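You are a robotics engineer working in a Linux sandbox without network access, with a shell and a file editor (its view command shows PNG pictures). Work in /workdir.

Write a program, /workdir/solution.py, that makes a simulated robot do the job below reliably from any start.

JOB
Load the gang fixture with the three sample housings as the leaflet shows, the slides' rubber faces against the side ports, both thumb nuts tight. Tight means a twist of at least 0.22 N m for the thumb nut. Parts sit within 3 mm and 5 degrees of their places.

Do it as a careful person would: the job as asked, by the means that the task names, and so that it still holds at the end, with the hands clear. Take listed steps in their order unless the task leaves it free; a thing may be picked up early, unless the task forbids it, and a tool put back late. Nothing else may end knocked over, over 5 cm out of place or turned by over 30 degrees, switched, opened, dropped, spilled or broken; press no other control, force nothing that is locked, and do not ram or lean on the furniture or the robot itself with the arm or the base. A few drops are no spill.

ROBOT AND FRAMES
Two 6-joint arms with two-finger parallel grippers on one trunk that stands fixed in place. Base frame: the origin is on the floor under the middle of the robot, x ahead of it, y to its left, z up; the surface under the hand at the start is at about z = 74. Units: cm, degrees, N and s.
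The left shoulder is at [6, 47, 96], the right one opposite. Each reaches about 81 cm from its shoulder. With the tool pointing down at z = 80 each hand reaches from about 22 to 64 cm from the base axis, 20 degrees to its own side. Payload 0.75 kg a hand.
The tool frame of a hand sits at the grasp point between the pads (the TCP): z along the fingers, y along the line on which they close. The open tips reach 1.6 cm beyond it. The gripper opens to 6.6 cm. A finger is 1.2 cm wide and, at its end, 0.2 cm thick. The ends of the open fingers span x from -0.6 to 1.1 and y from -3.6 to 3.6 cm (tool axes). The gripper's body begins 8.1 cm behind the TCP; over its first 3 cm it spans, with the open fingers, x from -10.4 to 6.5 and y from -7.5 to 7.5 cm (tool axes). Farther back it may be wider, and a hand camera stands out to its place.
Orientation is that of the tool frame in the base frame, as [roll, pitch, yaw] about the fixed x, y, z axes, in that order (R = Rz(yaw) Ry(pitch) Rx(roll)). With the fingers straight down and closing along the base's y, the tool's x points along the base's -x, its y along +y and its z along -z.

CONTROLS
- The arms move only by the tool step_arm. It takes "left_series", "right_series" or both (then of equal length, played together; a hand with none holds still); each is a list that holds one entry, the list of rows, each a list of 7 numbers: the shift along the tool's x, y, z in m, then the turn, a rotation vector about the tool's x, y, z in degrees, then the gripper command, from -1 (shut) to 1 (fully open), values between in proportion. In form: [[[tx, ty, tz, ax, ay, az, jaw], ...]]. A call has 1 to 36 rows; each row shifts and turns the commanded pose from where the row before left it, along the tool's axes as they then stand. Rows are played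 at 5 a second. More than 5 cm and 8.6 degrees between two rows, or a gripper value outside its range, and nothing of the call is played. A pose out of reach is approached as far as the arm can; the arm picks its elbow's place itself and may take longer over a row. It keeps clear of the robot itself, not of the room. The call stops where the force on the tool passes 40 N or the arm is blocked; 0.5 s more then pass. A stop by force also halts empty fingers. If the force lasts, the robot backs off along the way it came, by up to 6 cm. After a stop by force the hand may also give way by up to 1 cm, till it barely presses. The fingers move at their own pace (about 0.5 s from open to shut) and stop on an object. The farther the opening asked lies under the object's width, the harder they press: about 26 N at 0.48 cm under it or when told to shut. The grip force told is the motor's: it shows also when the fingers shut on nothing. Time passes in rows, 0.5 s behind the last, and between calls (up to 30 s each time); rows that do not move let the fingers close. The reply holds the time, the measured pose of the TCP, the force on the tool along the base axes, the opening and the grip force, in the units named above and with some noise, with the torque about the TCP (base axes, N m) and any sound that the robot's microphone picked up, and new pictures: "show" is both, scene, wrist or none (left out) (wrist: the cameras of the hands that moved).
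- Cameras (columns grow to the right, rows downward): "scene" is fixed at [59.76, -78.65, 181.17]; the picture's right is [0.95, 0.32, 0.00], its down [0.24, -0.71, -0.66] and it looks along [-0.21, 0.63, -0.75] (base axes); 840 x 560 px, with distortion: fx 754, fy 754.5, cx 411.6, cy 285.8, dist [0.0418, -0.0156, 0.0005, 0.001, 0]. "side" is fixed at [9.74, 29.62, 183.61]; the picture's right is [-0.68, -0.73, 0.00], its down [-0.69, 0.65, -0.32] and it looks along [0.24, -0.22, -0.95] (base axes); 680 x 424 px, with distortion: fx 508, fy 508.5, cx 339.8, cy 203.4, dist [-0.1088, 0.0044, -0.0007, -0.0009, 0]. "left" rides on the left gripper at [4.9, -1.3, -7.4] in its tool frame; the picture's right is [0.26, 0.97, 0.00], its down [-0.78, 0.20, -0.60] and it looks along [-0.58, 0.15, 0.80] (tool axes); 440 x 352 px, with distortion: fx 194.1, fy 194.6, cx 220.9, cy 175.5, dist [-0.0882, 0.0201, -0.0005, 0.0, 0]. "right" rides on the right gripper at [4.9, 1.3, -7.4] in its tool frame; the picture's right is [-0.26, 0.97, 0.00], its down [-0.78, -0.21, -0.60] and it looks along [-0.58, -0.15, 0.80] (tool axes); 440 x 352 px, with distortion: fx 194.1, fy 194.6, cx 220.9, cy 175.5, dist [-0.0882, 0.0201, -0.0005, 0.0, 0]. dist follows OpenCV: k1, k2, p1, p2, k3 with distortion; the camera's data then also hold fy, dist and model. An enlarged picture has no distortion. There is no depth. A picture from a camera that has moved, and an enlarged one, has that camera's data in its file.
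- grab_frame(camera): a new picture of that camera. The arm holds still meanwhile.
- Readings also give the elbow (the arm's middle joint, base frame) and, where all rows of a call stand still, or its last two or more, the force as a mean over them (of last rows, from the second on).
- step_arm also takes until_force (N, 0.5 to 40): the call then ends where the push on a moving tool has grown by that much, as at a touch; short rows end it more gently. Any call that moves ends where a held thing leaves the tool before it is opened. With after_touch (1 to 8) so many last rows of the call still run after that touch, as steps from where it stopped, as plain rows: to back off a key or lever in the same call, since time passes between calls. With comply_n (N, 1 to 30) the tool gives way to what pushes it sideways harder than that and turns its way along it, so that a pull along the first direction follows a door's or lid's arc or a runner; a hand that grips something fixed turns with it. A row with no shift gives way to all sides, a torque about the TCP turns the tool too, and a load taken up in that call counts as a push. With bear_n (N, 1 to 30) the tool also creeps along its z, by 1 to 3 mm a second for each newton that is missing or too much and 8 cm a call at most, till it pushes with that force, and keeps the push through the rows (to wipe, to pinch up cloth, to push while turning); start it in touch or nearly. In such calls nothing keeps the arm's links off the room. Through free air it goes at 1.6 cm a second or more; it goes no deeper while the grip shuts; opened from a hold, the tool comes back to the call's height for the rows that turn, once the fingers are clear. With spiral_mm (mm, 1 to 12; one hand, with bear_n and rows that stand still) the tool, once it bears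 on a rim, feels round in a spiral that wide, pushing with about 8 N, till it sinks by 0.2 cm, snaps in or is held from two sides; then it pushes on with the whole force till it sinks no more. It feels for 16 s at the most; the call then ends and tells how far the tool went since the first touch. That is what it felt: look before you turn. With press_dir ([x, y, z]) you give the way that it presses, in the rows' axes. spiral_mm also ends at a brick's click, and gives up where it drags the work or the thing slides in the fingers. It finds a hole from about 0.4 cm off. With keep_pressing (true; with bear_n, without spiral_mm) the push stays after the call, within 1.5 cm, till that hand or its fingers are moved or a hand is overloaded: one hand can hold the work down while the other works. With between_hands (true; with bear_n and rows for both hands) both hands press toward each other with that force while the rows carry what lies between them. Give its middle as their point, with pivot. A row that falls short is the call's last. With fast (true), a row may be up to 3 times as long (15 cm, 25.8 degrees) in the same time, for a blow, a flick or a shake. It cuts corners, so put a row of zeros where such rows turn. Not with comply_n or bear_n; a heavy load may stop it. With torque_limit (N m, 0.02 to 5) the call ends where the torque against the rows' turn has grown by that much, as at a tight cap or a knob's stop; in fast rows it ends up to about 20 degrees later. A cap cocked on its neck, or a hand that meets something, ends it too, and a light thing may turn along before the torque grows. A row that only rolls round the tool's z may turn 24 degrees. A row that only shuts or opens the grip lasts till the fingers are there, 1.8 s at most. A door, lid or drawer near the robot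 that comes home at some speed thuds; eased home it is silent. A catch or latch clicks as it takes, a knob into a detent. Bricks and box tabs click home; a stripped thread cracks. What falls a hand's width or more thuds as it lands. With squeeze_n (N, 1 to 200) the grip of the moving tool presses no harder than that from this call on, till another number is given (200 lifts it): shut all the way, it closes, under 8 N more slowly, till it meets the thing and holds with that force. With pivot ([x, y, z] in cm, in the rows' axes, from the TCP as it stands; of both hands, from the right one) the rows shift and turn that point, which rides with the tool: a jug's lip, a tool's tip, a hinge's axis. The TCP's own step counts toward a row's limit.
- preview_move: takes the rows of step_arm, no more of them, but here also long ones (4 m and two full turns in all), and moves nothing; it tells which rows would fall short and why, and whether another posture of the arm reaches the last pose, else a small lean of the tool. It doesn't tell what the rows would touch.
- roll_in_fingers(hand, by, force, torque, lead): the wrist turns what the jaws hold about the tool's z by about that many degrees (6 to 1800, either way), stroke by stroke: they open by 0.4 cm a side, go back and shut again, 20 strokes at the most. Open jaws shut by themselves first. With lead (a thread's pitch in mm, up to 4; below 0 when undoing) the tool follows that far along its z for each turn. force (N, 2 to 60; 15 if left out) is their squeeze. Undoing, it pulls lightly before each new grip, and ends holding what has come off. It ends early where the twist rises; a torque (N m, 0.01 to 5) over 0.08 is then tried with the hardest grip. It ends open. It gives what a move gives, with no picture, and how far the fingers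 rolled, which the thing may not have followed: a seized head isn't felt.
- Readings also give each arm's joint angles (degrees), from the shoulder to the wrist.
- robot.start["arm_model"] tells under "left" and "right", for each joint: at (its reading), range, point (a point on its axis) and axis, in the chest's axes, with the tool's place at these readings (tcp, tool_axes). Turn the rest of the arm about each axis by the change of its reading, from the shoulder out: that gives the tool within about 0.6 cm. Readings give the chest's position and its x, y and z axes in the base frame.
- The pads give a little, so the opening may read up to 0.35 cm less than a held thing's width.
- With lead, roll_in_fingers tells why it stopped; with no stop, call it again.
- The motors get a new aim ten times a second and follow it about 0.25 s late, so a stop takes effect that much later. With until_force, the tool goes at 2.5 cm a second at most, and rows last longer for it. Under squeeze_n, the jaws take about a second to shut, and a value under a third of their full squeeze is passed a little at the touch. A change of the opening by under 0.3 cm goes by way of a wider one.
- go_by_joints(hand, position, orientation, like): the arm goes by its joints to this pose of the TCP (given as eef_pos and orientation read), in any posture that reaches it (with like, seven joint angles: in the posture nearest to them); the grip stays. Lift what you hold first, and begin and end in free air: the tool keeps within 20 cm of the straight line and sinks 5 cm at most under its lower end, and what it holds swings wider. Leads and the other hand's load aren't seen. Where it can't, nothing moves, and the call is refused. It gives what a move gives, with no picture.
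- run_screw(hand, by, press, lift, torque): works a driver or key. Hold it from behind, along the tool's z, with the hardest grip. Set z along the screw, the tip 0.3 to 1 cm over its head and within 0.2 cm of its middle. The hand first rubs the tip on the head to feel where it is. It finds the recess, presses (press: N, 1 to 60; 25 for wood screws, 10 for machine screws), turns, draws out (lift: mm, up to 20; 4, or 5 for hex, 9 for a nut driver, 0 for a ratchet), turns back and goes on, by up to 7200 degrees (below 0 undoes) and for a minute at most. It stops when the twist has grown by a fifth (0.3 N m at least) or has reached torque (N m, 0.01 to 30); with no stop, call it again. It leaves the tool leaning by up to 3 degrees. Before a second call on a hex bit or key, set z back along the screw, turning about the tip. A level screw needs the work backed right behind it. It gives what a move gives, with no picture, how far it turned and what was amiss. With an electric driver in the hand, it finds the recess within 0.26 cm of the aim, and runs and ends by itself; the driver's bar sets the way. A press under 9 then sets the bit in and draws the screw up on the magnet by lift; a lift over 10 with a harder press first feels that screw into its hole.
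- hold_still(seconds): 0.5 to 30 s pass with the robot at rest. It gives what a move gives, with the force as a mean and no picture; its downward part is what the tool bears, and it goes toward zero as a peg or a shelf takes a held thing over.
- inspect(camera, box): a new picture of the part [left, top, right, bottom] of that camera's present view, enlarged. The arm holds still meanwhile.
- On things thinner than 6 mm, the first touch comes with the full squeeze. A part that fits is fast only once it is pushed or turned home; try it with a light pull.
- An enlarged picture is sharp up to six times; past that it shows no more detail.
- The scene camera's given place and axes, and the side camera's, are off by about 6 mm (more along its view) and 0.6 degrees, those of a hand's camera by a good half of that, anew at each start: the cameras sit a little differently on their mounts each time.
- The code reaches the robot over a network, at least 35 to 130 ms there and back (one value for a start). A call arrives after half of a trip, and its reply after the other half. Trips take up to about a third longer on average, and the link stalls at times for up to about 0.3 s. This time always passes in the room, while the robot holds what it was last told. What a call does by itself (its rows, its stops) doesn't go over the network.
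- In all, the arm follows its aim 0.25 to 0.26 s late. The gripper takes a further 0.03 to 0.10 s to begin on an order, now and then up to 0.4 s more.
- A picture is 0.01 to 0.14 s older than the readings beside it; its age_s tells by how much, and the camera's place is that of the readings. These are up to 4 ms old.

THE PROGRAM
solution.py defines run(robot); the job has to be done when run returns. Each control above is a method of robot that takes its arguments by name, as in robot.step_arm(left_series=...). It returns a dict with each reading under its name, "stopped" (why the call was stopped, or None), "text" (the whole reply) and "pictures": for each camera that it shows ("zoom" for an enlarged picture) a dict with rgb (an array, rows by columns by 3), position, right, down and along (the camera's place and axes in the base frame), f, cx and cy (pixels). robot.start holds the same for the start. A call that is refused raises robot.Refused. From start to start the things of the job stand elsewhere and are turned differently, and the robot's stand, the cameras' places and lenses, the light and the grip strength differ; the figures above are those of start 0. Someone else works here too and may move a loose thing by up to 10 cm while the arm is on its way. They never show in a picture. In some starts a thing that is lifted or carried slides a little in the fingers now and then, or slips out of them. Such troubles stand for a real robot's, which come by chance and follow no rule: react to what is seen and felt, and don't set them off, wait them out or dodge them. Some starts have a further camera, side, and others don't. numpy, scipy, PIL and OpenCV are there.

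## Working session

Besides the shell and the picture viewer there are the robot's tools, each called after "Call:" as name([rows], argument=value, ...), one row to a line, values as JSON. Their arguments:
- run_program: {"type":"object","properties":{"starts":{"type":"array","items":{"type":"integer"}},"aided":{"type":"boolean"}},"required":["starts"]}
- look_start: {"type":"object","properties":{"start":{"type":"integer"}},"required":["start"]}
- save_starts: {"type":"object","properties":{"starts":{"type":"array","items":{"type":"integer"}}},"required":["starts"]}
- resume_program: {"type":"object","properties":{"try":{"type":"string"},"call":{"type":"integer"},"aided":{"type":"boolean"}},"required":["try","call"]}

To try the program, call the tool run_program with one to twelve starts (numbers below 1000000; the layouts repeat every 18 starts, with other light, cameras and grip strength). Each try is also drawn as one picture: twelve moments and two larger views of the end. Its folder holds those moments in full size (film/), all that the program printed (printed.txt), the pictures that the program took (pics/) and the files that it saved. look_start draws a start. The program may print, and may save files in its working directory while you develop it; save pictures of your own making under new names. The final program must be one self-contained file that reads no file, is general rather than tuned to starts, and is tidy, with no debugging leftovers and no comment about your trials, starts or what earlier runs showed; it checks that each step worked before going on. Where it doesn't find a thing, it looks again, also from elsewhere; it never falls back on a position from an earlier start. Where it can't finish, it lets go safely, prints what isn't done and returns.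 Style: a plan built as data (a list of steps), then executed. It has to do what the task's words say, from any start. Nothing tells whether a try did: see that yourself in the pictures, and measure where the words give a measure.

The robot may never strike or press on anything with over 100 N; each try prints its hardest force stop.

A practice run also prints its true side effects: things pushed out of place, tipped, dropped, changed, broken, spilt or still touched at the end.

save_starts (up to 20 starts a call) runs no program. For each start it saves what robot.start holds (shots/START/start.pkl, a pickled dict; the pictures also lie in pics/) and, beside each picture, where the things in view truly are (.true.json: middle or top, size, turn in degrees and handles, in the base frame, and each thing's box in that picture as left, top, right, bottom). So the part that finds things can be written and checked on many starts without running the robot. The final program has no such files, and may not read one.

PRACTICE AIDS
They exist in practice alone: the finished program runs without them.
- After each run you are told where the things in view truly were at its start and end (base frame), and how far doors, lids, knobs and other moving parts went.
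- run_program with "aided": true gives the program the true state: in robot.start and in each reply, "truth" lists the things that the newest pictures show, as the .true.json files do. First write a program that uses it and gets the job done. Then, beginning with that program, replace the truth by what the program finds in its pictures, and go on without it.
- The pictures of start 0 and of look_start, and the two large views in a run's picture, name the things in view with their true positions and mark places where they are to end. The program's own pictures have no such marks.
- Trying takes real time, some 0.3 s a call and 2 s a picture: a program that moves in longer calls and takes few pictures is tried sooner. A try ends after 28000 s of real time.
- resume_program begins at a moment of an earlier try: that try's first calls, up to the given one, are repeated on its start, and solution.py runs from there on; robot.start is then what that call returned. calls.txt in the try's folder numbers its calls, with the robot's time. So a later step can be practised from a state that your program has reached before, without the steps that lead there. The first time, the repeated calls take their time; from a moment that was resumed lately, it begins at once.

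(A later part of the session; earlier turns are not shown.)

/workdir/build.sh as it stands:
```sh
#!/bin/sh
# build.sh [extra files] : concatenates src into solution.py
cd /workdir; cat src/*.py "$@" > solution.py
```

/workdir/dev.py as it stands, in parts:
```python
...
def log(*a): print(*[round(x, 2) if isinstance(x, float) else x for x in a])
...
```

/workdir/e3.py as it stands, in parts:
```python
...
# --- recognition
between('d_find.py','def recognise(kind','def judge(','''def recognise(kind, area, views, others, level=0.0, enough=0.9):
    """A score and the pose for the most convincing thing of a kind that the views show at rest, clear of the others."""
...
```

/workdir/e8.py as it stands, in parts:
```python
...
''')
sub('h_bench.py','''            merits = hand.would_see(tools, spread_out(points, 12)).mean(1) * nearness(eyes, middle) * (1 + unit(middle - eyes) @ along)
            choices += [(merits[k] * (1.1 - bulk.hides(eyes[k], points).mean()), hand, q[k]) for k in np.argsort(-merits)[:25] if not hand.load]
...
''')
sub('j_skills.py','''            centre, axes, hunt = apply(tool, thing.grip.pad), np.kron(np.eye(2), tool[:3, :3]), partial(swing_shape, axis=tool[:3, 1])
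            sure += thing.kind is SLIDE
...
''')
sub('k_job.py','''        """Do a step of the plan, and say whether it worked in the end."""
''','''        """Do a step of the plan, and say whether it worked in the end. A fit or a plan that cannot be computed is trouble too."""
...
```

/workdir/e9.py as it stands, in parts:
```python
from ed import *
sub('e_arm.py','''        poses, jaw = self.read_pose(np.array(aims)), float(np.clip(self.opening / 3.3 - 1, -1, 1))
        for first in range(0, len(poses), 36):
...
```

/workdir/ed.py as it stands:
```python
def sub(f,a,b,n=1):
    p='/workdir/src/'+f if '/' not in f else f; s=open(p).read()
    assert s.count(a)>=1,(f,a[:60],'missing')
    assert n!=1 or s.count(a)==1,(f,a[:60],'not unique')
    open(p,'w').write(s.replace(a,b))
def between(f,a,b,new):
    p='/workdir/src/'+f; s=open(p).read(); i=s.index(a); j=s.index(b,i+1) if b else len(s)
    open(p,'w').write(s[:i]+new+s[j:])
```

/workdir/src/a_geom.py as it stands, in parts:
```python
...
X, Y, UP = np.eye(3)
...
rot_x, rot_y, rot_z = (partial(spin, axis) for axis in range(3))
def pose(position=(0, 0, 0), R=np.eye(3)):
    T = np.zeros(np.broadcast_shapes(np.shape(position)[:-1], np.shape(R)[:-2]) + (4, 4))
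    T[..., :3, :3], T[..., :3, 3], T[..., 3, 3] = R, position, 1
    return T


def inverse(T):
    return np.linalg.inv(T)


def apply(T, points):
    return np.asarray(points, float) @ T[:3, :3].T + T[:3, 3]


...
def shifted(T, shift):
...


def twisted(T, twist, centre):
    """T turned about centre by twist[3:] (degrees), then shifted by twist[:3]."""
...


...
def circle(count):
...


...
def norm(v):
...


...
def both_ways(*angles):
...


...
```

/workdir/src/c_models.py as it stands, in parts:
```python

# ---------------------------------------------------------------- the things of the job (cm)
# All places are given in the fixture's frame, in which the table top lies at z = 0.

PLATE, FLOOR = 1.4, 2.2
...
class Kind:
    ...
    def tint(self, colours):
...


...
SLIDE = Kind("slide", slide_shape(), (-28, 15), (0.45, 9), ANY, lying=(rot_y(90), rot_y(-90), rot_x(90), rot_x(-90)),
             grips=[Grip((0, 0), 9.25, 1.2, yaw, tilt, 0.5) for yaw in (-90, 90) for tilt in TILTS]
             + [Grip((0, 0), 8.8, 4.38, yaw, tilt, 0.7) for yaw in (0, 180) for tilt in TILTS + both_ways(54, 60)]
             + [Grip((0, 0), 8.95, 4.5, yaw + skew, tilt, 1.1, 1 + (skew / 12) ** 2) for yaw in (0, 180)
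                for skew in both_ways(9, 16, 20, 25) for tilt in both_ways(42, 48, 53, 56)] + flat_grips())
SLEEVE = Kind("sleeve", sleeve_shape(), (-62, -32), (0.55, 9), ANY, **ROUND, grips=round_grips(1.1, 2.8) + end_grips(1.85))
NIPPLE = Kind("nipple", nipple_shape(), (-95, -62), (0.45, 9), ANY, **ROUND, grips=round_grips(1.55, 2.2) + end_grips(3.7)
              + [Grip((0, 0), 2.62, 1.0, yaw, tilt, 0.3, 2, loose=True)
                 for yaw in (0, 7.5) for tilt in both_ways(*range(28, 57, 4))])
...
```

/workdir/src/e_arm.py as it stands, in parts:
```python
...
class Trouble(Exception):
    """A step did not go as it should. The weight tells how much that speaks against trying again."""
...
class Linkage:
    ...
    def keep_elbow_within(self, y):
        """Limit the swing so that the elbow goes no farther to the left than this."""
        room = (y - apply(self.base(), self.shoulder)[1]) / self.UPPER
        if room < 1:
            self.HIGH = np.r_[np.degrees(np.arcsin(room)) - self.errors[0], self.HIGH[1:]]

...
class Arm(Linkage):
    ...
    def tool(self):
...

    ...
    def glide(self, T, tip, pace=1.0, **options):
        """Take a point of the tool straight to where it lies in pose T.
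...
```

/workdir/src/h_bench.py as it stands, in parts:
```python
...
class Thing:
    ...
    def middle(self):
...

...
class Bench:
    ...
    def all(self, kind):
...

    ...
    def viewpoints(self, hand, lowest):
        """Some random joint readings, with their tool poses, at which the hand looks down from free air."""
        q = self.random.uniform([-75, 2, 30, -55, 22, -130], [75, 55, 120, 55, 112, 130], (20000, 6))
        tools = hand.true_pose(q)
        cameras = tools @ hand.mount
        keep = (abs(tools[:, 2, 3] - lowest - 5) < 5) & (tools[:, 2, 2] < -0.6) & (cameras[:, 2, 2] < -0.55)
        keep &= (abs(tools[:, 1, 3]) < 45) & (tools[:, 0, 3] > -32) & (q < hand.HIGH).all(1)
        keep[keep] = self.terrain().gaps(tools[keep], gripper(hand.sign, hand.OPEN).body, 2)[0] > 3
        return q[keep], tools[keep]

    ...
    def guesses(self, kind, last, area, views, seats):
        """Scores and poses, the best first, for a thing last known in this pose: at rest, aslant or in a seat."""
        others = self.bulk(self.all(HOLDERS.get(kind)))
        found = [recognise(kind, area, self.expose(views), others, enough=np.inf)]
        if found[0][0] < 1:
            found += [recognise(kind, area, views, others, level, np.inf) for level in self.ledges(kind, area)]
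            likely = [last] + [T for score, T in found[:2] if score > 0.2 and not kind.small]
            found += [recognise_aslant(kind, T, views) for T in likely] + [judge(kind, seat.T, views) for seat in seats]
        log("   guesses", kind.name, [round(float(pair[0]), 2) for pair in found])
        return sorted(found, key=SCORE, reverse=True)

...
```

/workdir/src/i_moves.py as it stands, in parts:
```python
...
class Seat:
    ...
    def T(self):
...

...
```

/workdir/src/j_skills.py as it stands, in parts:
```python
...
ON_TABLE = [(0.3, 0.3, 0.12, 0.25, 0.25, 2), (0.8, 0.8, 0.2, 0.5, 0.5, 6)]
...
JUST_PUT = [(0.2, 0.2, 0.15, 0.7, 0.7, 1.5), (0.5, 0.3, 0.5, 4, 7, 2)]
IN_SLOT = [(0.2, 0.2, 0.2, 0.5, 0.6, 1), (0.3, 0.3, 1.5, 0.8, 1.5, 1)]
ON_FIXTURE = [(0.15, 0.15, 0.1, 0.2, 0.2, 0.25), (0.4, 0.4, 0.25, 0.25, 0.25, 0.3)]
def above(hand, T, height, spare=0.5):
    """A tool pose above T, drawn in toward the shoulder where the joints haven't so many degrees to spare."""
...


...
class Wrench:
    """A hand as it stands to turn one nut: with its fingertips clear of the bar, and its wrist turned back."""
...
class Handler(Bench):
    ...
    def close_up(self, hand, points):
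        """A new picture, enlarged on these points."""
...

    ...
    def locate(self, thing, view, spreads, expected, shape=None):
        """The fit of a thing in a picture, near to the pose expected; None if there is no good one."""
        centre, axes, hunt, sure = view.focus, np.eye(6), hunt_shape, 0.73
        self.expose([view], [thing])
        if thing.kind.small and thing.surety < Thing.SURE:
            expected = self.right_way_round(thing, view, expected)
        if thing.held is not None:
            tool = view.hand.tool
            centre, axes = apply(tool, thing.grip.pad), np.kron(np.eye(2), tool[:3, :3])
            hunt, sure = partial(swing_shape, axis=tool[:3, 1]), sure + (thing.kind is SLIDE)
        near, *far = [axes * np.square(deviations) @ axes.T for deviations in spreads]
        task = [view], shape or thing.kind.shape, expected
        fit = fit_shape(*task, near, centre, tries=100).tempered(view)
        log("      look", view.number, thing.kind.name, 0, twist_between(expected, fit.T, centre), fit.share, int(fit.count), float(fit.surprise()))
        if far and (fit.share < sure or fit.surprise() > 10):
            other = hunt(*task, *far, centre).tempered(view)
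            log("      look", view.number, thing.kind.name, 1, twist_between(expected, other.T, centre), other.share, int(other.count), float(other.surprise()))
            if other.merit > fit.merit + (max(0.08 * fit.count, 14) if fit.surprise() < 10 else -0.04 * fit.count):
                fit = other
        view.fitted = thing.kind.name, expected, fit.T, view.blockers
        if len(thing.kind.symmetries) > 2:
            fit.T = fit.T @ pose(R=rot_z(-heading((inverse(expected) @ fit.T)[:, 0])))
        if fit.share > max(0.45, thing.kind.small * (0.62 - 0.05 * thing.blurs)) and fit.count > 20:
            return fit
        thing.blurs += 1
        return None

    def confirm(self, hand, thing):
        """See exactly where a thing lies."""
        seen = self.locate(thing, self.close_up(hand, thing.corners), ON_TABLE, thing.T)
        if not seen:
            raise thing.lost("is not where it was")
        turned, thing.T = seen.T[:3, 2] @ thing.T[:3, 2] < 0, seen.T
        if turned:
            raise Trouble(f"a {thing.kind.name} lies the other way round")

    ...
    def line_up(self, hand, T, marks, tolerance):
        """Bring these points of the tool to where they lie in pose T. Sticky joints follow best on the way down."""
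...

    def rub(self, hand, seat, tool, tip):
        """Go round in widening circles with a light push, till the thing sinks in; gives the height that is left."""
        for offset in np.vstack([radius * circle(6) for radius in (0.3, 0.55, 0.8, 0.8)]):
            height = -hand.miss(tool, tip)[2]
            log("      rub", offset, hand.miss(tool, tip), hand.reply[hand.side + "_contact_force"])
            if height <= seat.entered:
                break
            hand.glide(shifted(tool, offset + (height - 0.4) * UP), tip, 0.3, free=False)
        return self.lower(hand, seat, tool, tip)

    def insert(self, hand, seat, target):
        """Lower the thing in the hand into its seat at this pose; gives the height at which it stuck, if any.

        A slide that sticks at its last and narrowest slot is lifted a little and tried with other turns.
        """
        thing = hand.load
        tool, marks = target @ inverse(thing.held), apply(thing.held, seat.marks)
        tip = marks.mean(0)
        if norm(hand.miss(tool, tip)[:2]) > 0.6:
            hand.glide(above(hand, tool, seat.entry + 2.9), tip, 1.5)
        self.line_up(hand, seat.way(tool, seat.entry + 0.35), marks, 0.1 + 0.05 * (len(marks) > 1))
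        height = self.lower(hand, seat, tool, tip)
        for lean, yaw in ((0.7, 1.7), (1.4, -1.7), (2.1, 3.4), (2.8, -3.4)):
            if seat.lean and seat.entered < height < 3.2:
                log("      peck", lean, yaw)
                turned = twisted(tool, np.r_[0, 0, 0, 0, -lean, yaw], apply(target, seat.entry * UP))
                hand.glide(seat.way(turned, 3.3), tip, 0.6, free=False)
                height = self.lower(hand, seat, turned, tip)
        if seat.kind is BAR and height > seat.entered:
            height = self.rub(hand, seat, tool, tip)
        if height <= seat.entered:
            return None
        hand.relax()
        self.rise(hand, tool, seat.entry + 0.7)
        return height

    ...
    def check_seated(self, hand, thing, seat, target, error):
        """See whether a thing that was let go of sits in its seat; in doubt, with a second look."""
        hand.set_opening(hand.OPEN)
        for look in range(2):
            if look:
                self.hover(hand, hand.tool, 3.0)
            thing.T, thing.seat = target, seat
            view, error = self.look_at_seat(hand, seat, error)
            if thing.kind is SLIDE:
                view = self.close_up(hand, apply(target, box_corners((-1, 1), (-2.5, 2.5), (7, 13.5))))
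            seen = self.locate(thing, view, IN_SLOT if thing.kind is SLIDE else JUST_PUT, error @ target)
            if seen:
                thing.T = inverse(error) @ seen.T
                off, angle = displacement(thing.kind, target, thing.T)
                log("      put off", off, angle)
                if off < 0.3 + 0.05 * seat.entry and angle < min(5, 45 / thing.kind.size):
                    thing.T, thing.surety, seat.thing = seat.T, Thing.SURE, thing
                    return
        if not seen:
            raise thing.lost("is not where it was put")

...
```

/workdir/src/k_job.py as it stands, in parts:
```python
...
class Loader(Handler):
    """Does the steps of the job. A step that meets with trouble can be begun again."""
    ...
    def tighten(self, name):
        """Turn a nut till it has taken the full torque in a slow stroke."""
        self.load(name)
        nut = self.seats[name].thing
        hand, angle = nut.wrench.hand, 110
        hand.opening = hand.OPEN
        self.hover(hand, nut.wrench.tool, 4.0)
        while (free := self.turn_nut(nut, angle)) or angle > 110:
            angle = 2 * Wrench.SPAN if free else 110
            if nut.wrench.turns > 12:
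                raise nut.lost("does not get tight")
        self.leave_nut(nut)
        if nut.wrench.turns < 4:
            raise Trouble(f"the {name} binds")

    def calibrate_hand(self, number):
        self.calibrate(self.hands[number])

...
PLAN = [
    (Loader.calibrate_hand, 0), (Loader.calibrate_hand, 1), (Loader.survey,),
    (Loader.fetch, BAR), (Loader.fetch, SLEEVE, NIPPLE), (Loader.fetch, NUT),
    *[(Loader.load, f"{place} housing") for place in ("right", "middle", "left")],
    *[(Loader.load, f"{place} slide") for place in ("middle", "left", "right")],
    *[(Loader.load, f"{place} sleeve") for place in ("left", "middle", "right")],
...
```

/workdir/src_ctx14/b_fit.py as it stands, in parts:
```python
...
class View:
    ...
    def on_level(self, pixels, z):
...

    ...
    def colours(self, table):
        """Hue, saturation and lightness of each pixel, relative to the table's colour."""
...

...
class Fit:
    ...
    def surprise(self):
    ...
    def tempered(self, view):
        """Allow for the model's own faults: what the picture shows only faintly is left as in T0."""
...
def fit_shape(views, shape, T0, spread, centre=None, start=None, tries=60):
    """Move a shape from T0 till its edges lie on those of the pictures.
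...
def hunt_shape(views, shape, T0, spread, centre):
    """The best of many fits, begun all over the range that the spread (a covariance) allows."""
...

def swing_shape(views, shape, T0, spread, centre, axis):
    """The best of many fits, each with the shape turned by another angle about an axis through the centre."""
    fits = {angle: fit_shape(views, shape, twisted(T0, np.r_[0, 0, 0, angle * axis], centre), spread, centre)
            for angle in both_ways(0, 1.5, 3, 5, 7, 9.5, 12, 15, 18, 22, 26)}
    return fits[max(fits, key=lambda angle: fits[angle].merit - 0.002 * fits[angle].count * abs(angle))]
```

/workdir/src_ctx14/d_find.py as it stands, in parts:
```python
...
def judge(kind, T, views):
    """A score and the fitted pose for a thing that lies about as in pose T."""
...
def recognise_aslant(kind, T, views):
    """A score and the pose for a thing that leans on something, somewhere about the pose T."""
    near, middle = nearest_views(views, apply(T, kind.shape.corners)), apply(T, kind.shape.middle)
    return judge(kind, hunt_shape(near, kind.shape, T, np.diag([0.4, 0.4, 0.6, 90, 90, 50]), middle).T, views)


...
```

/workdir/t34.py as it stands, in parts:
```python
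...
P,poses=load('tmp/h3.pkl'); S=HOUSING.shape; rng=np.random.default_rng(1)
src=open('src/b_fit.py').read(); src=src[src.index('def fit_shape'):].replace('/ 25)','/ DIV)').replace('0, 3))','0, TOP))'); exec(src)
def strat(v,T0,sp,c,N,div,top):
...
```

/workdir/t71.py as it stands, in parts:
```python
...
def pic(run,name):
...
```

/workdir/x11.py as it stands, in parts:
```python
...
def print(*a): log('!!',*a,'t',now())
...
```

```bash
cd /workdir && cat > e10.py <<'EOF'
from ed import *
sub('e_arm.py','''np.degrees(np.arcsin(room)) - self.errors[0], self.HIGH[1:]]''','''np.degrees(np.arcsin(room)) - self.errors[0] - self.errors[11], self.HIGH[1:]]''')
sub('h_bench.py','''(tools[:, 0, 3] > -32) & (q < hand.HIGH).all(1)''','''(tools[:, 0, 3] > -32) & (q[:, 0] < hand.HIGH[0] - 5)''')
between('b_fit.py','def swing_shape(','''

# ---------------------------------------------------------------- the things''' if False else None,'') if False else None
EOF
sed -i '$d' e10.py; sed -i '$d' e10.py; sed -i '$d' e10.py; cat >> e10.py <<'EOF'
sub('b_fit.py','''def swing_shape(views, shape, T0, spread, centre, axis):
    """The best of many fits, each with the shape turned by another angle about an axis through the centre."""
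    fits = {angle: fit_shape(views, shape, twisted(T0, np.r_[0, 0, 0, angle * axis], centre), spread, centre)
            for angle in both_ways(0, 1.5, 3, 5, 7, 9.5, 12, 15, 18, 22, 26)}
    return fits[max(fits, key=lambda angle: fits[angle].merit - 0.002 * fits[angle].count * abs(angle))]
''','''SWINGS = both_ways(0, 1.5, 3, 5, 7, 9.5, 12, 15, 18, 22, 26)
TIPS = np.vstack([angle * circle(count) for angle, count in ((0, 1), (9, 6), (19, 10), (30, 14), (42, 16))])


def swing_shape(views, shape, T0, spread, centre, turns=TIPS):
    """The best of many fits, each with the shape turned about the centre by another of these rotation vectors."""
    fits = [fit_shape(views, shape, twisted(T0, np.r_[0, 0, 0, vector], centre), spread, centre) for vector in turns]
    return fits[np.argmax([fit.merit - 0.002 * fit.count * norm(vector) for fit, vector in zip(fits, turns)])]
''')
sub('d_find.py','''    return judge(kind, hunt_shape(near, kind.shape, T, np.diag([0.4, 0.4, 0.6, 90, 90, 50]), middle).T, views)
''','''    hunt, turns = (swing_shape, [16, 16, 4]) if kind.small else (hunt_shape, [90, 90, 50])
    return judge(kind, hunt(near, kind.shape, T, np.diag([0.4, 0.4, 0.6, *turns]), middle).T, views)
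''')
sub('h_bench.py','''            likely = [last] + [T for score, T in found[:2] if score > 0.2 and not kind.small]
''','''            likely = [last] + ([seat.T for seat in seats] if kind.small else [T for score, T in found[:2] if score > 0.2])
''')
sub('j_skills.py','''            hunt, sure = partial(swing_shape, axis=tool[:3, 1]), sure + (thing.kind is SLIDE)
''','''            hunt, sure = partial(swing_shape, turns=np.outer(SWINGS, tool[:3, 1])), sure + (thing.kind is SLIDE)
        elif spreads is PERCHED:
            hunt = swing_shape
''')
sub('j_skills.py','''IN_SLOT = ''','''PERCHED = [(0.2, 0.2, 0.2, 1.0, 1.0, 1.5), (0.45, 0.45, 0.5, 4, 4, 2)]
IN_SLOT = ''')
sub('j_skills.py','''        seen = self.locate(thing, self.close_up(hand, thing.corners), ON_TABLE, thing.T)
''','''        spreads = PERCHED if thing.kind.small and thing.middle[2] > 4.5 else ON_TABLE
        seen = self.locate(thing, self.close_up(hand, thing.corners), spreads, thing.T)
''')
sub('j_skills.py','''            seen = self.locate(thing, view, IN_SLOT if thing.kind is SLIDE else JUST_PUT, error @ target)
''','''            spreads = PERCHED if thing.kind.small else IN_SLOT if thing.kind is SLIDE else JUST_PUT
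            seen = self.locate(thing, view, spreads, error @ target)
''')
sub('j_skills.py','''    def rub(self, hand, seat, tool, tip):
        """Go round in widening circles with a light push, till the thing sinks in; gives the height that is left."""
        for offset in np.vstack([radius * circle(6) for radius in (0.3, 0.55, 0.8, 0.8)]):
''','''    def rub(self, hand, seat, tool, tip, radii, aim):
        """Go round in circles with a light push, till the thing has sunk to the height aimed at; gives its height."""
        for offset in np.vstack([radius * circle(6) for radius in radii]):
''')
sub('j_skills.py','''            if height <= seat.entered:
                break
            hand.glide(shifted(tool, offset''','''            if height <= aim:
                break
            hand.glide(shifted(tool, offset''')
sub('j_skills.py','''            height = self.rub(hand, seat, tool, tip)
''','''            height = self.rub(hand, seat, tool, tip, (0.3, 0.55, 0.8, 0.8), seat.entered)
        if seat.kind is SLEEVE and height > 0.4:
            height = self.rub(hand, seat, tool, tip, (0.12, 0.25, 0.35), 0.3)
''')
sub('k_job.py','''            raise Trouble(f"the {name} binds")

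    def calibrate_hand''','''            raise Trouble(f"the {name} binds")
        print(f"The {name} takes {Wrench.TORQUE} N m after {nut.wrench.turns:.1f} turns.")

    def calibrate_hand''')
EOF
cat e10.py | head -5; python3 e10.py; cat > t76.py <<'EOF'
from t71 import *
run='043_start77'
for name in ('930_zoom','932_zoom','935_zoom','945_zoom','948_zoom','960_zoom','962_zoom','970_zoom','974_zoom','986_zoom','905_zoom'):
    v=pic(run,name); hue,sat,L=v.colours(np.log(np.array([128,128,128.],'f4')+8)); m=(SLEEVE.tint((hue,sat,L))>.5).astype('u1')
    n,lab,st,c=cv2.connectedComponentsWithStats(m); k=1+st[1:,4].argmax()
    p=v.on_level(c[k][None],10.9)[0]-1.3*UP; t=time.time()
    for sp in (np.diag(PERCHED[1])**2,np.diag([.4,.4,.6,16,16,4])):
        fit=swing_shape([v],SLEEVE.shape,pose(p),sp,p+.9*UP)
        print(name,fit.T[:3,3],fit.T[:3,2],round(fit.share,2),round(fit.count),round(fit.surprise()),fit.tempered(v).T[:3,2],round(time.time()-t,1),end=' | ')
    print()
EOF
python3 t76.py
```

```text
from ed import *
sub('e_arm.py','''np.degrees(np.arcsin(room)) - self.errors[0], self.HIGH[1:]]''','''np.degrees(np.arcsin(room)) - self.errors[0] - self.errors[11], self.HIGH[1:]]''')
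sub('h_bench.py','''(tools[:, 0, 3] > -32) & (q < hand.HIGH).all(1)''','''(tools[:, 0, 3] > -32) & (q[:, 0] < hand.HIGH[0] - 5)''')
sub('b_fit.py','''def swing_shape(views, shape, T0, spread, centre, axis):
    """The best of many fits, each with the shape turned by another angle about an axis through the centre."""
930_zoom [51.01  7.31 10.35] [-0.45 -0.23  0.87] 0.8 104 4 [-0.44 -0.24  0.87] 0.5 | 930_zoom [51.02  7.28 10.37] [-0.45 -0.21  0.87] 0.8 105 3 [-0.46 -0.19  0.87] 1.0 | 
932_zoom [50.9   7.48 10.35] [-0.44 -0.24  0.86] 0.8 106 4 [-0.44 -0.25  0.86] 0.5 | 932_zoom [50.9   7.48 10.35] [-0.44 -0.24  0.86] 0.8 106 3 [-0.44 -0.25  0.86] 1.1 | 
935_zoom [51.48  6.83 10.32] [-0.47 -0.17  0.86] 0.99 270 9 [-0.46 -0.16  0.88] 0.9 | 935_zoom [51.48  6.83 10.32] [-0.47 -0.17  0.86] 0.99 270 8 [-0.46 -0.16  0.88] 1.8 | 
945_zoom [51.47  6.94 11.08] [-0.48 -0.22  0.85] 0.97 247 11 [-0.47 -0.21  0.86] 1.1 | 945_zoom [51.47  6.94 11.08] [-0.48 -0.22  0.85] 0.97 247 6 [-0.48 -0.21  0.85] 2.2 | 
948_zoom [51.97  6.6  10.44] [-0.49 -0.15  0.86] 0.99 219 11 [-0.47 -0.14  0.87] 1.1 | 948_zoom [51.97  6.6  10.44] [-0.49 -0.15  0.86] 0.99 219 9 [-0.47 -0.14  0.87] 2.1 | 
960_zoom [51.75  6.78 10.43] [-0.48 -0.15  0.86] 0.89 201 10 [-0.46 -0.14  0.87] 0.9 | 960_zoom [51.77  6.79 10.53] [-0.49 -0.16  0.86] 0.91 206 2 [-0.49 -0.15  0.86] 1.9 | 
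962_zoom [51.46  6.77 10.39] [-0.47 -0.16  0.87] 0.99 277 10 [-0.46 -0.15  0.88] 1.1 | 962_zoom [51.46  6.77 10.39] [-0.47 -0.16  0.87] 0.99 277 8 [-0.46 -0.15  0.88] 2.1 | 
970_zoom [51.33  7.05 10.33] [-0.47 -0.18  0.87] 0.95 285 10 [-0.45 -0.17  0.87] 1.1 | 970_zoom [51.34  7.05 10.33] [-0.47 -0.18  0.87] 0.95 285 8 [-0.46 -0.17  0.87] 2.2 | 
974_zoom [51.65  7.13 10.26] [-0.47 -0.17  0.87] 0.93 265 9 [-0.45 -0.16  0.88] 1.1 | 974_zoom [51.65  7.13 10.26] [-0.47 -0.17  0.87] 0.93 265 8 [-0.45 -0.16  0.88] 2.1 | 
986_zoom [51.67  6.73 10.48] [-0.49 -0.16  0.86] 0.92 314 11 [-0.47 -0.15  0.87] 1.2 | 986_zoom [51.67  6.73 10.48] [-0.49 -0.16  0.86] 0.92 314 10 [-0.48 -0.15  0.87] 2.4 | 
905_zoom [50.8  15.52  9.64] [ 0.03 -0.01  1.  ] 0.95 115 3 [ 0.04 -0.02  1.  ] 0.7 | 905_zoom [50.8  15.52  9.64] [ 0.03 -0.01  1.  ] 0.95 115 3 [ 0.04 -0.02  1.  ] 1.4 | 
```

```bash
cd /workdir && cat > x18.py <<'EOF'
PLAN[:]=PLAN[:3]+[PLAN[4]]+PLAN[6:9]+PLAN[12:17]
_insert=Loader.insert; DONE=set()
def insert(self,hand,seat,target):
    if seat.kind in (SLEEVE,NIPPLE) and seat.name not in DONE:
        DONE.add(seat.name); k=len(DONE); way=rot_z(self.start*100+k*130)[:,0]
        if k in (1,4):
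            log('   SABOTAGE cock',way)
            thing=hand.load; tool=shifted(target,(0.5 if k==1 else 0.3)*way)@inverse(thing.held); marks=apply(thing.held,seat.marks); tip=marks.mean(0)
            hand.glide(above(hand,tool,seat.entry+2.9),tip,1.5)
            self.line_up(hand,shifted(tool,(seat.entry+(0.1 if k==1 else -0.1))*UP),marks,.12)
            return None
        log('   SABOTAGE bias',way)
        return _insert(self,hand,seat,shifted(target,(0.42 if k<4 else 0.25)*way))
    return _insert(self,hand,seat,target)
Loader.insert=insert
EOF
./build.sh xlog.py x11.py x18.py
```

```text
(no output)
```

Call:
run_program(starts=[61,63,66,68,69,70], aided=true)

```text
start 61: the program ran to its end; ended at 738 s after 447 calls; force stops 0; side effects: none; picture: runs/044_start61/film.png
truly, at the start (base frame, cm): sample housing middle [71.2, 22.2, 79.2], turned 169.0 degrees; blanking slide middle [51.9, -21.9, 79.9], turned -91.0 degrees; sealing sleeve middle [38.9, -41.0, 74.9], turned -138.0 degrees; test nipple middle [45.6, -22.4, 75.8], turned -75.0 degrees; sample housing middle [62.5, 31.0, 79.2], turned 175.0 degrees; blanking slide middle [56.7, -22.1, 79.9], turned -91.0 degrees; sealing sleeve middle [46.1, -17.7, 74.9], turned -7.0 degrees; test nipple middle [37.4, -30.4, 75.8], turned -106.0 degrees; sample housing middle [60.7, 41.8, 79.2], turned 160.0 degrees; blanking slide middle [61.5, -22.2, 79.9], turned -91.0 degrees; sealing sleeve middle [45.5, -35.2, 74.9], turned 156.0 degrees; test nipple middle [37.9, -16.7, 75.8], turned -74.0 degrees; clamp bar middle [41.3, 4.9, 74.6], turned 97.0 degrees; thumb nut middle [40.8, 26.8, 74.9], turned -54.0 degrees; thumb nut middle [40.5, 42.0, 74.9], turned 175.0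 degrees; slide holder middle [56.7, -22.1, 75.5], turned -91.0 degrees
truly, at the end (base frame, cm): sample housing middle [55.6, -7.9, 81.4], turned -180.0 degrees; blanking slide middle [51.9, -21.9, 79.9], turned -91.0 degrees; sealing sleeve middle [55.9, 1.1, 84.3], turned 55.0 degrees; test nipple middle [56.1, 9.8, 85.8], turned 16.0 degrees; sample housing middle [55.4, 1.1, 81.4], turned 180.0 degrees; blanking slide middle [56.7, -22.1, 79.9], turned -91.0 degrees; sealing sleeve middle [56.1, -7.9, 84.3], turned 25.0 degrees; test nipple middle [56.0, 1.2, 85.8], turned 72.0 degrees; sample housing middle [55.6, 9.9, 81.4], turned -180.0 degrees; blanking slide middle [61.5, -22.2, 79.9], turned -91.0 degrees; sealing sleeve middle [56.1, 9.9, 84.3], turned -92.0 degrees; test nipple middle [58.6, 5.5, 78.6], turned -90.0 degrees; clamp bar middle [41.3, 4.9, 74.6], turned 97.0 degrees; thumb nut middle [40.8, 26.8, 74.9], turned -54.0 degrees; thumb nut middle [40.5, 42.0, 74.9], turned 175.0 degrees; slide holder middle [56.7, -22.1, 75.5], turned -91.0 degrees
truly, parts that move: brown mailer left inner wall turns from 90 (shut) to 0 (open) degrees: 0 at the start, 0 to 0 on the way, 0 at the end
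DONE

start 63: the program ran to its end; ended at 1181 s after 640 calls; force stops 0; side effects: none; picture: runs/044_start63/film.png
truly, at the start (base frame, cm): sample housing middle [55.2, 33.8, 79.2], turned -177.0 degrees; blanking slide middle [40.6, -13.5, 79.9], turned -90.0 degrees; sealing sleeve middle [60.0, 3.0, 74.9], turned 29.0 degrees; test nipple middle [39.4, -32.2, 75.8], turned 167.0 degrees; sample housing middle [47.8, 47.9, 79.2], turned 171.0 degrees; blanking slide middle [45.4, -13.4, 79.9], turned -90.0 degrees; sealing sleeve middle [33.0, -19.2, 74.9], turned -169.0 degrees; test nipple middle [62.1, -26.2, 75.8], turned 58.0 degrees; sample housing middle [43.5, 57.3, 79.2], turned -6.0 degrees; blanking slide middle [50.2, -13.4, 79.9], turned -90.0 degrees; sealing sleeve middle [57.0, -11.8, 74.9], turned 171.0 degrees; test nipple middle [60.1, 7.9, 75.1], turned 113.0 degrees; clamp bar middle [30.5, 6.2, 74.6], turned -82.0 degrees; thumb nut middle [33.7, 32.1, 74.9], turned -80.0 degrees; thumb nut middle [33.1, 38.5, 74.9], turned -178.0 degrees; slide holder middle [45.5, -13.4, 75.5], turned -90.0 degrees
truly, at the end (base frame, cm): sample housing middle [45.5, 11.1, 81.4], turned 180.0 degrees; blanking slide middle [53.4, 39.9, 79.3], turned 0.0 degrees; sealing sleeve middle [45.9, 1.9, 84.3], turned -75.0 degrees; test nipple middle [44.0, 20.8, 85.8], turned -95.0 degrees; sample housing middle [45.4, 1.9, 81.4], turned 180.0 degrees; blanking slide middle [45.4, -13.4, 79.9], turned -90.0 degrees; sealing sleeve middle [46.0, 20.0, 84.3], turned 135.0 degrees; test nipple middle [62.1, -26.2, 75.8], turned 58.0 degrees; sample housing middle [45.5, 20.0, 81.4], turned -180.0 degrees; blanking slide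 middle [50.2, -13.4, 79.9], turned -90.0 degrees; sealing sleeve middle [46.0, 11.1, 84.3], turned -87.0 degrees; test nipple middle [57.3, 28.4, 75.1], turned -160.0 degrees; clamp bar middle [30.5, 6.2, 74.6], turned -82.0 degrees; thumb nut middle [33.7, 32.1, 74.9], turned -80.0 degrees; thumb nut middle [33.1, 38.5, 74.9], turned -178.0 degrees; slide holder middle [45.4, -13.4, 75.5], turned -90.0 degrees
truly, parts that move: brown mailer left wall top turns from 90 (shut) to 0 (open) degrees: 0 at the start, 0 to 0 on the way, 0 at the end
FAILED step 10 left nipple

start 66: the program ran to its end; ended at 386 s after 294 calls; force stops 0; side effects: none; picture: runs/044_start66/film.png
truly, at the start (base frame, cm): sample housing middle [50.0, 30.0, 79.2], turned -178.0 degrees; blanking slide middle [37.2, -19.8, 79.9], turned -83.0 degrees; sealing sleeve middle [54.2, -17.3, 74.9], turned 50.0 degrees; test nipple middle [28.6, -34.4, 75.8], turned 22.0 degrees; sample housing middle [51.5, 39.2, 79.2], turned 178.0 degrees; blanking slide middle [42.0, -19.2, 79.9], turned -83.0 degrees; sealing sleeve middle [62.8, -21.9, 74.9], turned -89.0 degrees; test nipple middle [27.6, -28.3, 75.8], turned -143.0 degrees; sample housing middle [46.7, 49.3, 79.2], turned -6.0 degrees; blanking slide middle [46.7, -18.6, 79.9], turned -83.0 degrees; sealing sleeve middle [30.2, -13.1, 74.9], turned -151.0 degrees; test nipple middle [33.9, -34.4, 75.8], turned 116.0 degrees; clamp bar middle [24.4, 14.6, 74.6], turned -73.0 degrees; thumb nut middle [37.2, 33.8, 74.9], turned 116.0 degrees; thumb nut middle [27.2, 37.0, 74.9], turned -108.0 degrees; slide holder middle [42.0, -19.2, 75.5], turned -83.0 degrees
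truly, at the end (base frame, cm): sample housing middle [40.5, 6.1, 81.4], turned -180.0 degrees; blanking slide middle [37.2, -19.8, 79.9], turned -83.0 degrees; sealing sleeve middle [41.0, -2.9, 84.3], turned 78.0 degrees; test nipple middle [40.9, 6.2, 85.8], turned -98.0 degrees; sample housing middle [40.4, -2.9, 81.4], turned -180.0 degrees; blanking slide middle [42.0, -19.2, 79.9], turned -83.0 degrees; sealing sleeve middle [41.0, 6.1, 84.3], turned -91.0 degrees; test nipple middle [27.6, -28.3, 75.8], turned -143.0 degrees; sample housing middle [40.5, 15.1, 81.4], turned 179.0 degrees; blanking slide middle [46.7, -18.6, 79.9], turned -83.0 degrees; sealing sleeve middle [41.0, 15.1, 84.3], turned 32.0 degrees; test nipple middle [41.0, 15.1, 85.8], turned -3.0 degrees; clamp bar middle [24.4, 14.6, 74.6], turned -73.0 degrees; thumb nut middle [37.2, 33.8, 74.9], turned 116.0 degrees; thumb nut middle [27.2, 37.0, 74.9], turned -108.0 degrees; slide holder middle [42.0, -19.2, 75.5], turned -83.0 degrees
DONE

start 68: the program ran to its end; ended at 780 s after 446 calls; force stops 0; side effects: none; picture: runs/044_start68/film.png
truly, at the start (base frame, cm): sample housing middle [55.5, 25.1, 79.2], turned -174.0 degrees; blanking slide middle [48.4, -24.8, 79.9], turned -85.0 degrees; sealing sleeve middle [59.4, -38.6, 74.9], turned 27.0 degrees; test nipple middle [40.2, -23.5, 75.8], turned -105.0 degrees; sample housing middle [62.7, 34.0, 79.2], turned 177.0 degrees; blanking slide middle [53.2, -24.3, 79.9], turned -85.0 degrees; sealing sleeve middle [35.1, -20.3, 74.9], turned -112.0 degrees; test nipple middle [63.6, -23.6, 75.8], turned 149.0 degrees; sample housing middle [57.3, 43.1, 79.2], turned 177.0 degrees; blanking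 slide middle [58.0, -23.9, 79.9], turned -85.0 degrees; sealing sleeve middle [37.1, -1.3, 74.9], turned 79.0 degrees; test nipple middle [46.4, -34.6, 75.8], turned -37.0 degrees; clamp bar middle [42.8, -1.2, 74.6], turned -90.0 degrees; thumb nut middle [36.6, 27.2, 74.9], turned 55.0 degrees; thumb nut middle [44.5, 39.0, 74.9], turned -1.0 degrees
truly, at the end (base frame, cm): sample housing middle [55.6, -8.1, 81.4], turned 180.0 degrees; blanking slide middle [48.4, -24.8, 79.9], turned -85.0 degrees; sealing sleeve middle [56.1, 1.0, 84.3], turned -5.0 degrees; test nipple middle [56.2, 1.0, 85.8], turned 133.0 degrees; sample housing middle [55.6, 1.0, 81.4], turned 180.0 degrees; blanking slide middle [53.2, -24.3, 79.9], turned -85.0 degrees; sealing sleeve middle [56.1, -8.1, 84.3], turned 1.0 degrees; test nipple middle [63.6, -23.6, 75.8], turned 149.0 degrees; sample housing middle [55.6, 10.1, 81.4], turned -180.0 degrees; blanking slide middle [58.0, -23.9, 79.9], turned -85.0 degrees; sealing sleeve middle [56.1, 10.1, 84.3], turned -163.0 degrees; test nipple middle [56.1, 10.1, 85.8], turned 22.0 degrees; clamp bar middle [42.8, -1.2, 74.6], turned -90.0 degrees; thumb nut middle [36.6, 27.2, 74.9], turned 55.0 degrees; thumb nut middle [44.5, 39.0, 74.9], turned -1.0 degrees; slide holder middle [53.3, -24.3, 75.5], turned -85.0 degrees
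truly, parts that move: brown mailer left inner wall turns from 90 (shut) to 0 (open) degrees: 0 at the start, 0 to 0 on the way, 0 at the end
DONE

start 69: the program ran to its end; ended at 381 s after 286 calls; force stops 0; side effects: none; picture: runs/044_start69/film.png
truly, at the start (base frame, cm): sample housing middle [48.1, 34.3, 79.2], turned 176.0 degrees; blanking slide middle [42.9, -13.2, 79.9], turned -86.0 degrees; sealing sleeve middle [64.8, -10.5, 74.9], turned -145.0 degrees; test nipple middle [36.7, -16.6, 75.8], turned -97.0 degrees; sample housing middle [49.6, 43.2, 79.2], turned -172.0 degrees; blanking slide middle [47.7, -12.8, 79.9], turned -86.0 degrees; sealing sleeve middle [43.4, -33.5, 74.9], turned -6.0 degrees; test nipple middle [31.4, 0.2, 75.8], turned -60.0 degrees; sample housing middle [38.5, 52.6, 79.2], turned 171.0 degrees; blanking slide middle [52.5, -12.5, 79.9], turned -86.0 degrees; sealing sleeve middle [29.0, -12.9, 74.9], turned 15.0 degrees; test nipple middle [60.1, -5.5, 75.8], turned 104.0 degrees; clamp bar middle [34.8, 21.6, 74.6], turned -87.0 degrees; thumb nut middle [27.9, 34.9, 74.9], turned 123.0 degrees; thumb nut middle [30.4, 43.4, 74.9], turned -113.0 degrees; slide holder middle [47.7, -12.8, 75.5], turned -86.0 degrees
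truly, at the end (base frame, cm): sample housing middle [45.6, 11.1, 81.4], turned 180.0 degrees; blanking slide middle [42.9, -13.2, 79.9], turned -86.0 degrees; sealing sleeve middle [46.0, 1.9, 84.3], turned -128.0 degrees; test nipple middle [46.1, 11.0, 85.8], turned 5.0 degrees; sample housing middle [45.5, 1.9, 81.4], turned -180.0 degrees; blanking slide middle [47.7, -12.8, 79.9], turned -86.0 degrees; sealing sleeve middle [46.1, 11.1, 84.3], turned -124.0 degrees; test nipple middle [46.0, 19.8, 85.8], turned -40.0 degrees; sample housing middle [45.5, 19.9, 81.4], turned 180.0 degrees; blanking slide middle [52.5, -12.5, 79.9], turned -86.0 degrees; sealing sleeve middle [46.0, 19.8, 84.3], turned 74.0 degrees; test nipple middle [60.1, -5.5, 75.8], turned 104.0 degrees; clamp bar middle [34.8, 21.6, 74.6], turned -87.0 degrees; thumb nut middle [27.9, 34.9, 74.9], turned 123.0 degrees; thumb nut middle [30.4, 43.4, 74.9], turned -113.0 degrees; slide holder middle [47.7, -12.8, 75.5], turned -86.0 degrees
truly, parts that move: brown mailer left wall top turns from 90 (shut) to 0 (open) degrees: 0 at the start, 0 to 0 on the way, 0 at the end
DONE

start 70: the program ran to its end; ended at 395 s after 267 calls; force stops 0; side effects: none; picture: runs/044_start70/film.png
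truly, at the start (base frame, cm): sample housing middle [49.3, 33.4, 79.2], turned -18.0 degrees; blanking slide middle [44.6, -14.0, 79.9], turned -84.0 degrees; sealing sleeve middle [49.7, -33.0, 74.9], turned 148.0 degrees; test nipple middle [33.1, -9.1, 75.8], turned 142.0 degrees; sample housing middle [51.2, 43.9, 79.2], turned 179.0 degrees; blanking slide middle [49.4, -13.5, 79.9], turned -84.0 degrees; sealing sleeve middle [69.8, -17.4, 74.9], turned -171.0 degrees; test nipple middle [32.3, -13.8, 75.8], turned -92.0 degrees; sample housing middle [68.4, 48.7, 79.2], turned 147.0 degrees; blanking slide middle [54.2, -13.0, 79.9], turned -84.0 degrees; sealing sleeve middle [37.3, -13.8, 74.9], turned -5.0 degrees; test nipple middle [38.2, -23.2, 75.8], turned 25.0 degrees; clamp bar middle [24.8, 11.7, 74.6], turned -91.0 degrees; thumb nut middle [32.4, 24.3, 74.9], turned 124.0 degrees; thumb nut middle [29.4, 37.4, 74.9], turned 128.0 degrees; slide holder middle [49.4, -13.5, 75.5], turned -84.0 degrees
truly, at the end (base frame, cm): sample housing middle [45.4, 11.1, 81.4], turned -180.0 degrees; blanking slide middle [44.6, -14.0, 79.9], turned -84.0 degrees; sealing sleeve middle [45.9, 11.2, 84.3], turned 76.0 degrees; test nipple middle [46.0, 19.9, 85.8], turned -174.0 degrees; sample housing middle [45.5, 2.0, 81.4], turned -179.0 degrees; blanking slide middle [49.4, -13.5, 79.9], turned -84.0 degrees; sealing sleeve middle [46.0, 2.0, 84.3], turned 179.0 degrees; test nipple middle [45.9, 11.2, 85.8], turned -77.0 degrees; sample housing middle [45.5, 19.9, 81.4], turned -180.0 degrees; blanking slide middle [54.2, -13.0, 79.9], turned -84.0 degrees; sealing sleeve middle [46.0, 19.9, 84.3], turned -60.0 degrees; test nipple middle [38.2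, -23.2, 75.8], turned 25.0 degrees; clamp bar middle [24.8, 11.7, 74.6], turned -91.0 degrees; thumb nut middle [32.4, 24.3, 74.9], turned 124.0 degrees; thumb nut middle [29.4, 37.4, 74.9], turned 128.0 degrees; slide holder middle [49.4, -13.5, 75.5], turned -84.0 degrees
truly, parts that move: brown mailer left wall top turns from 90 (shut) to 0 (open) degrees: 0 at the start, 0 to 0 on the way, 0 at the end
DONE
```

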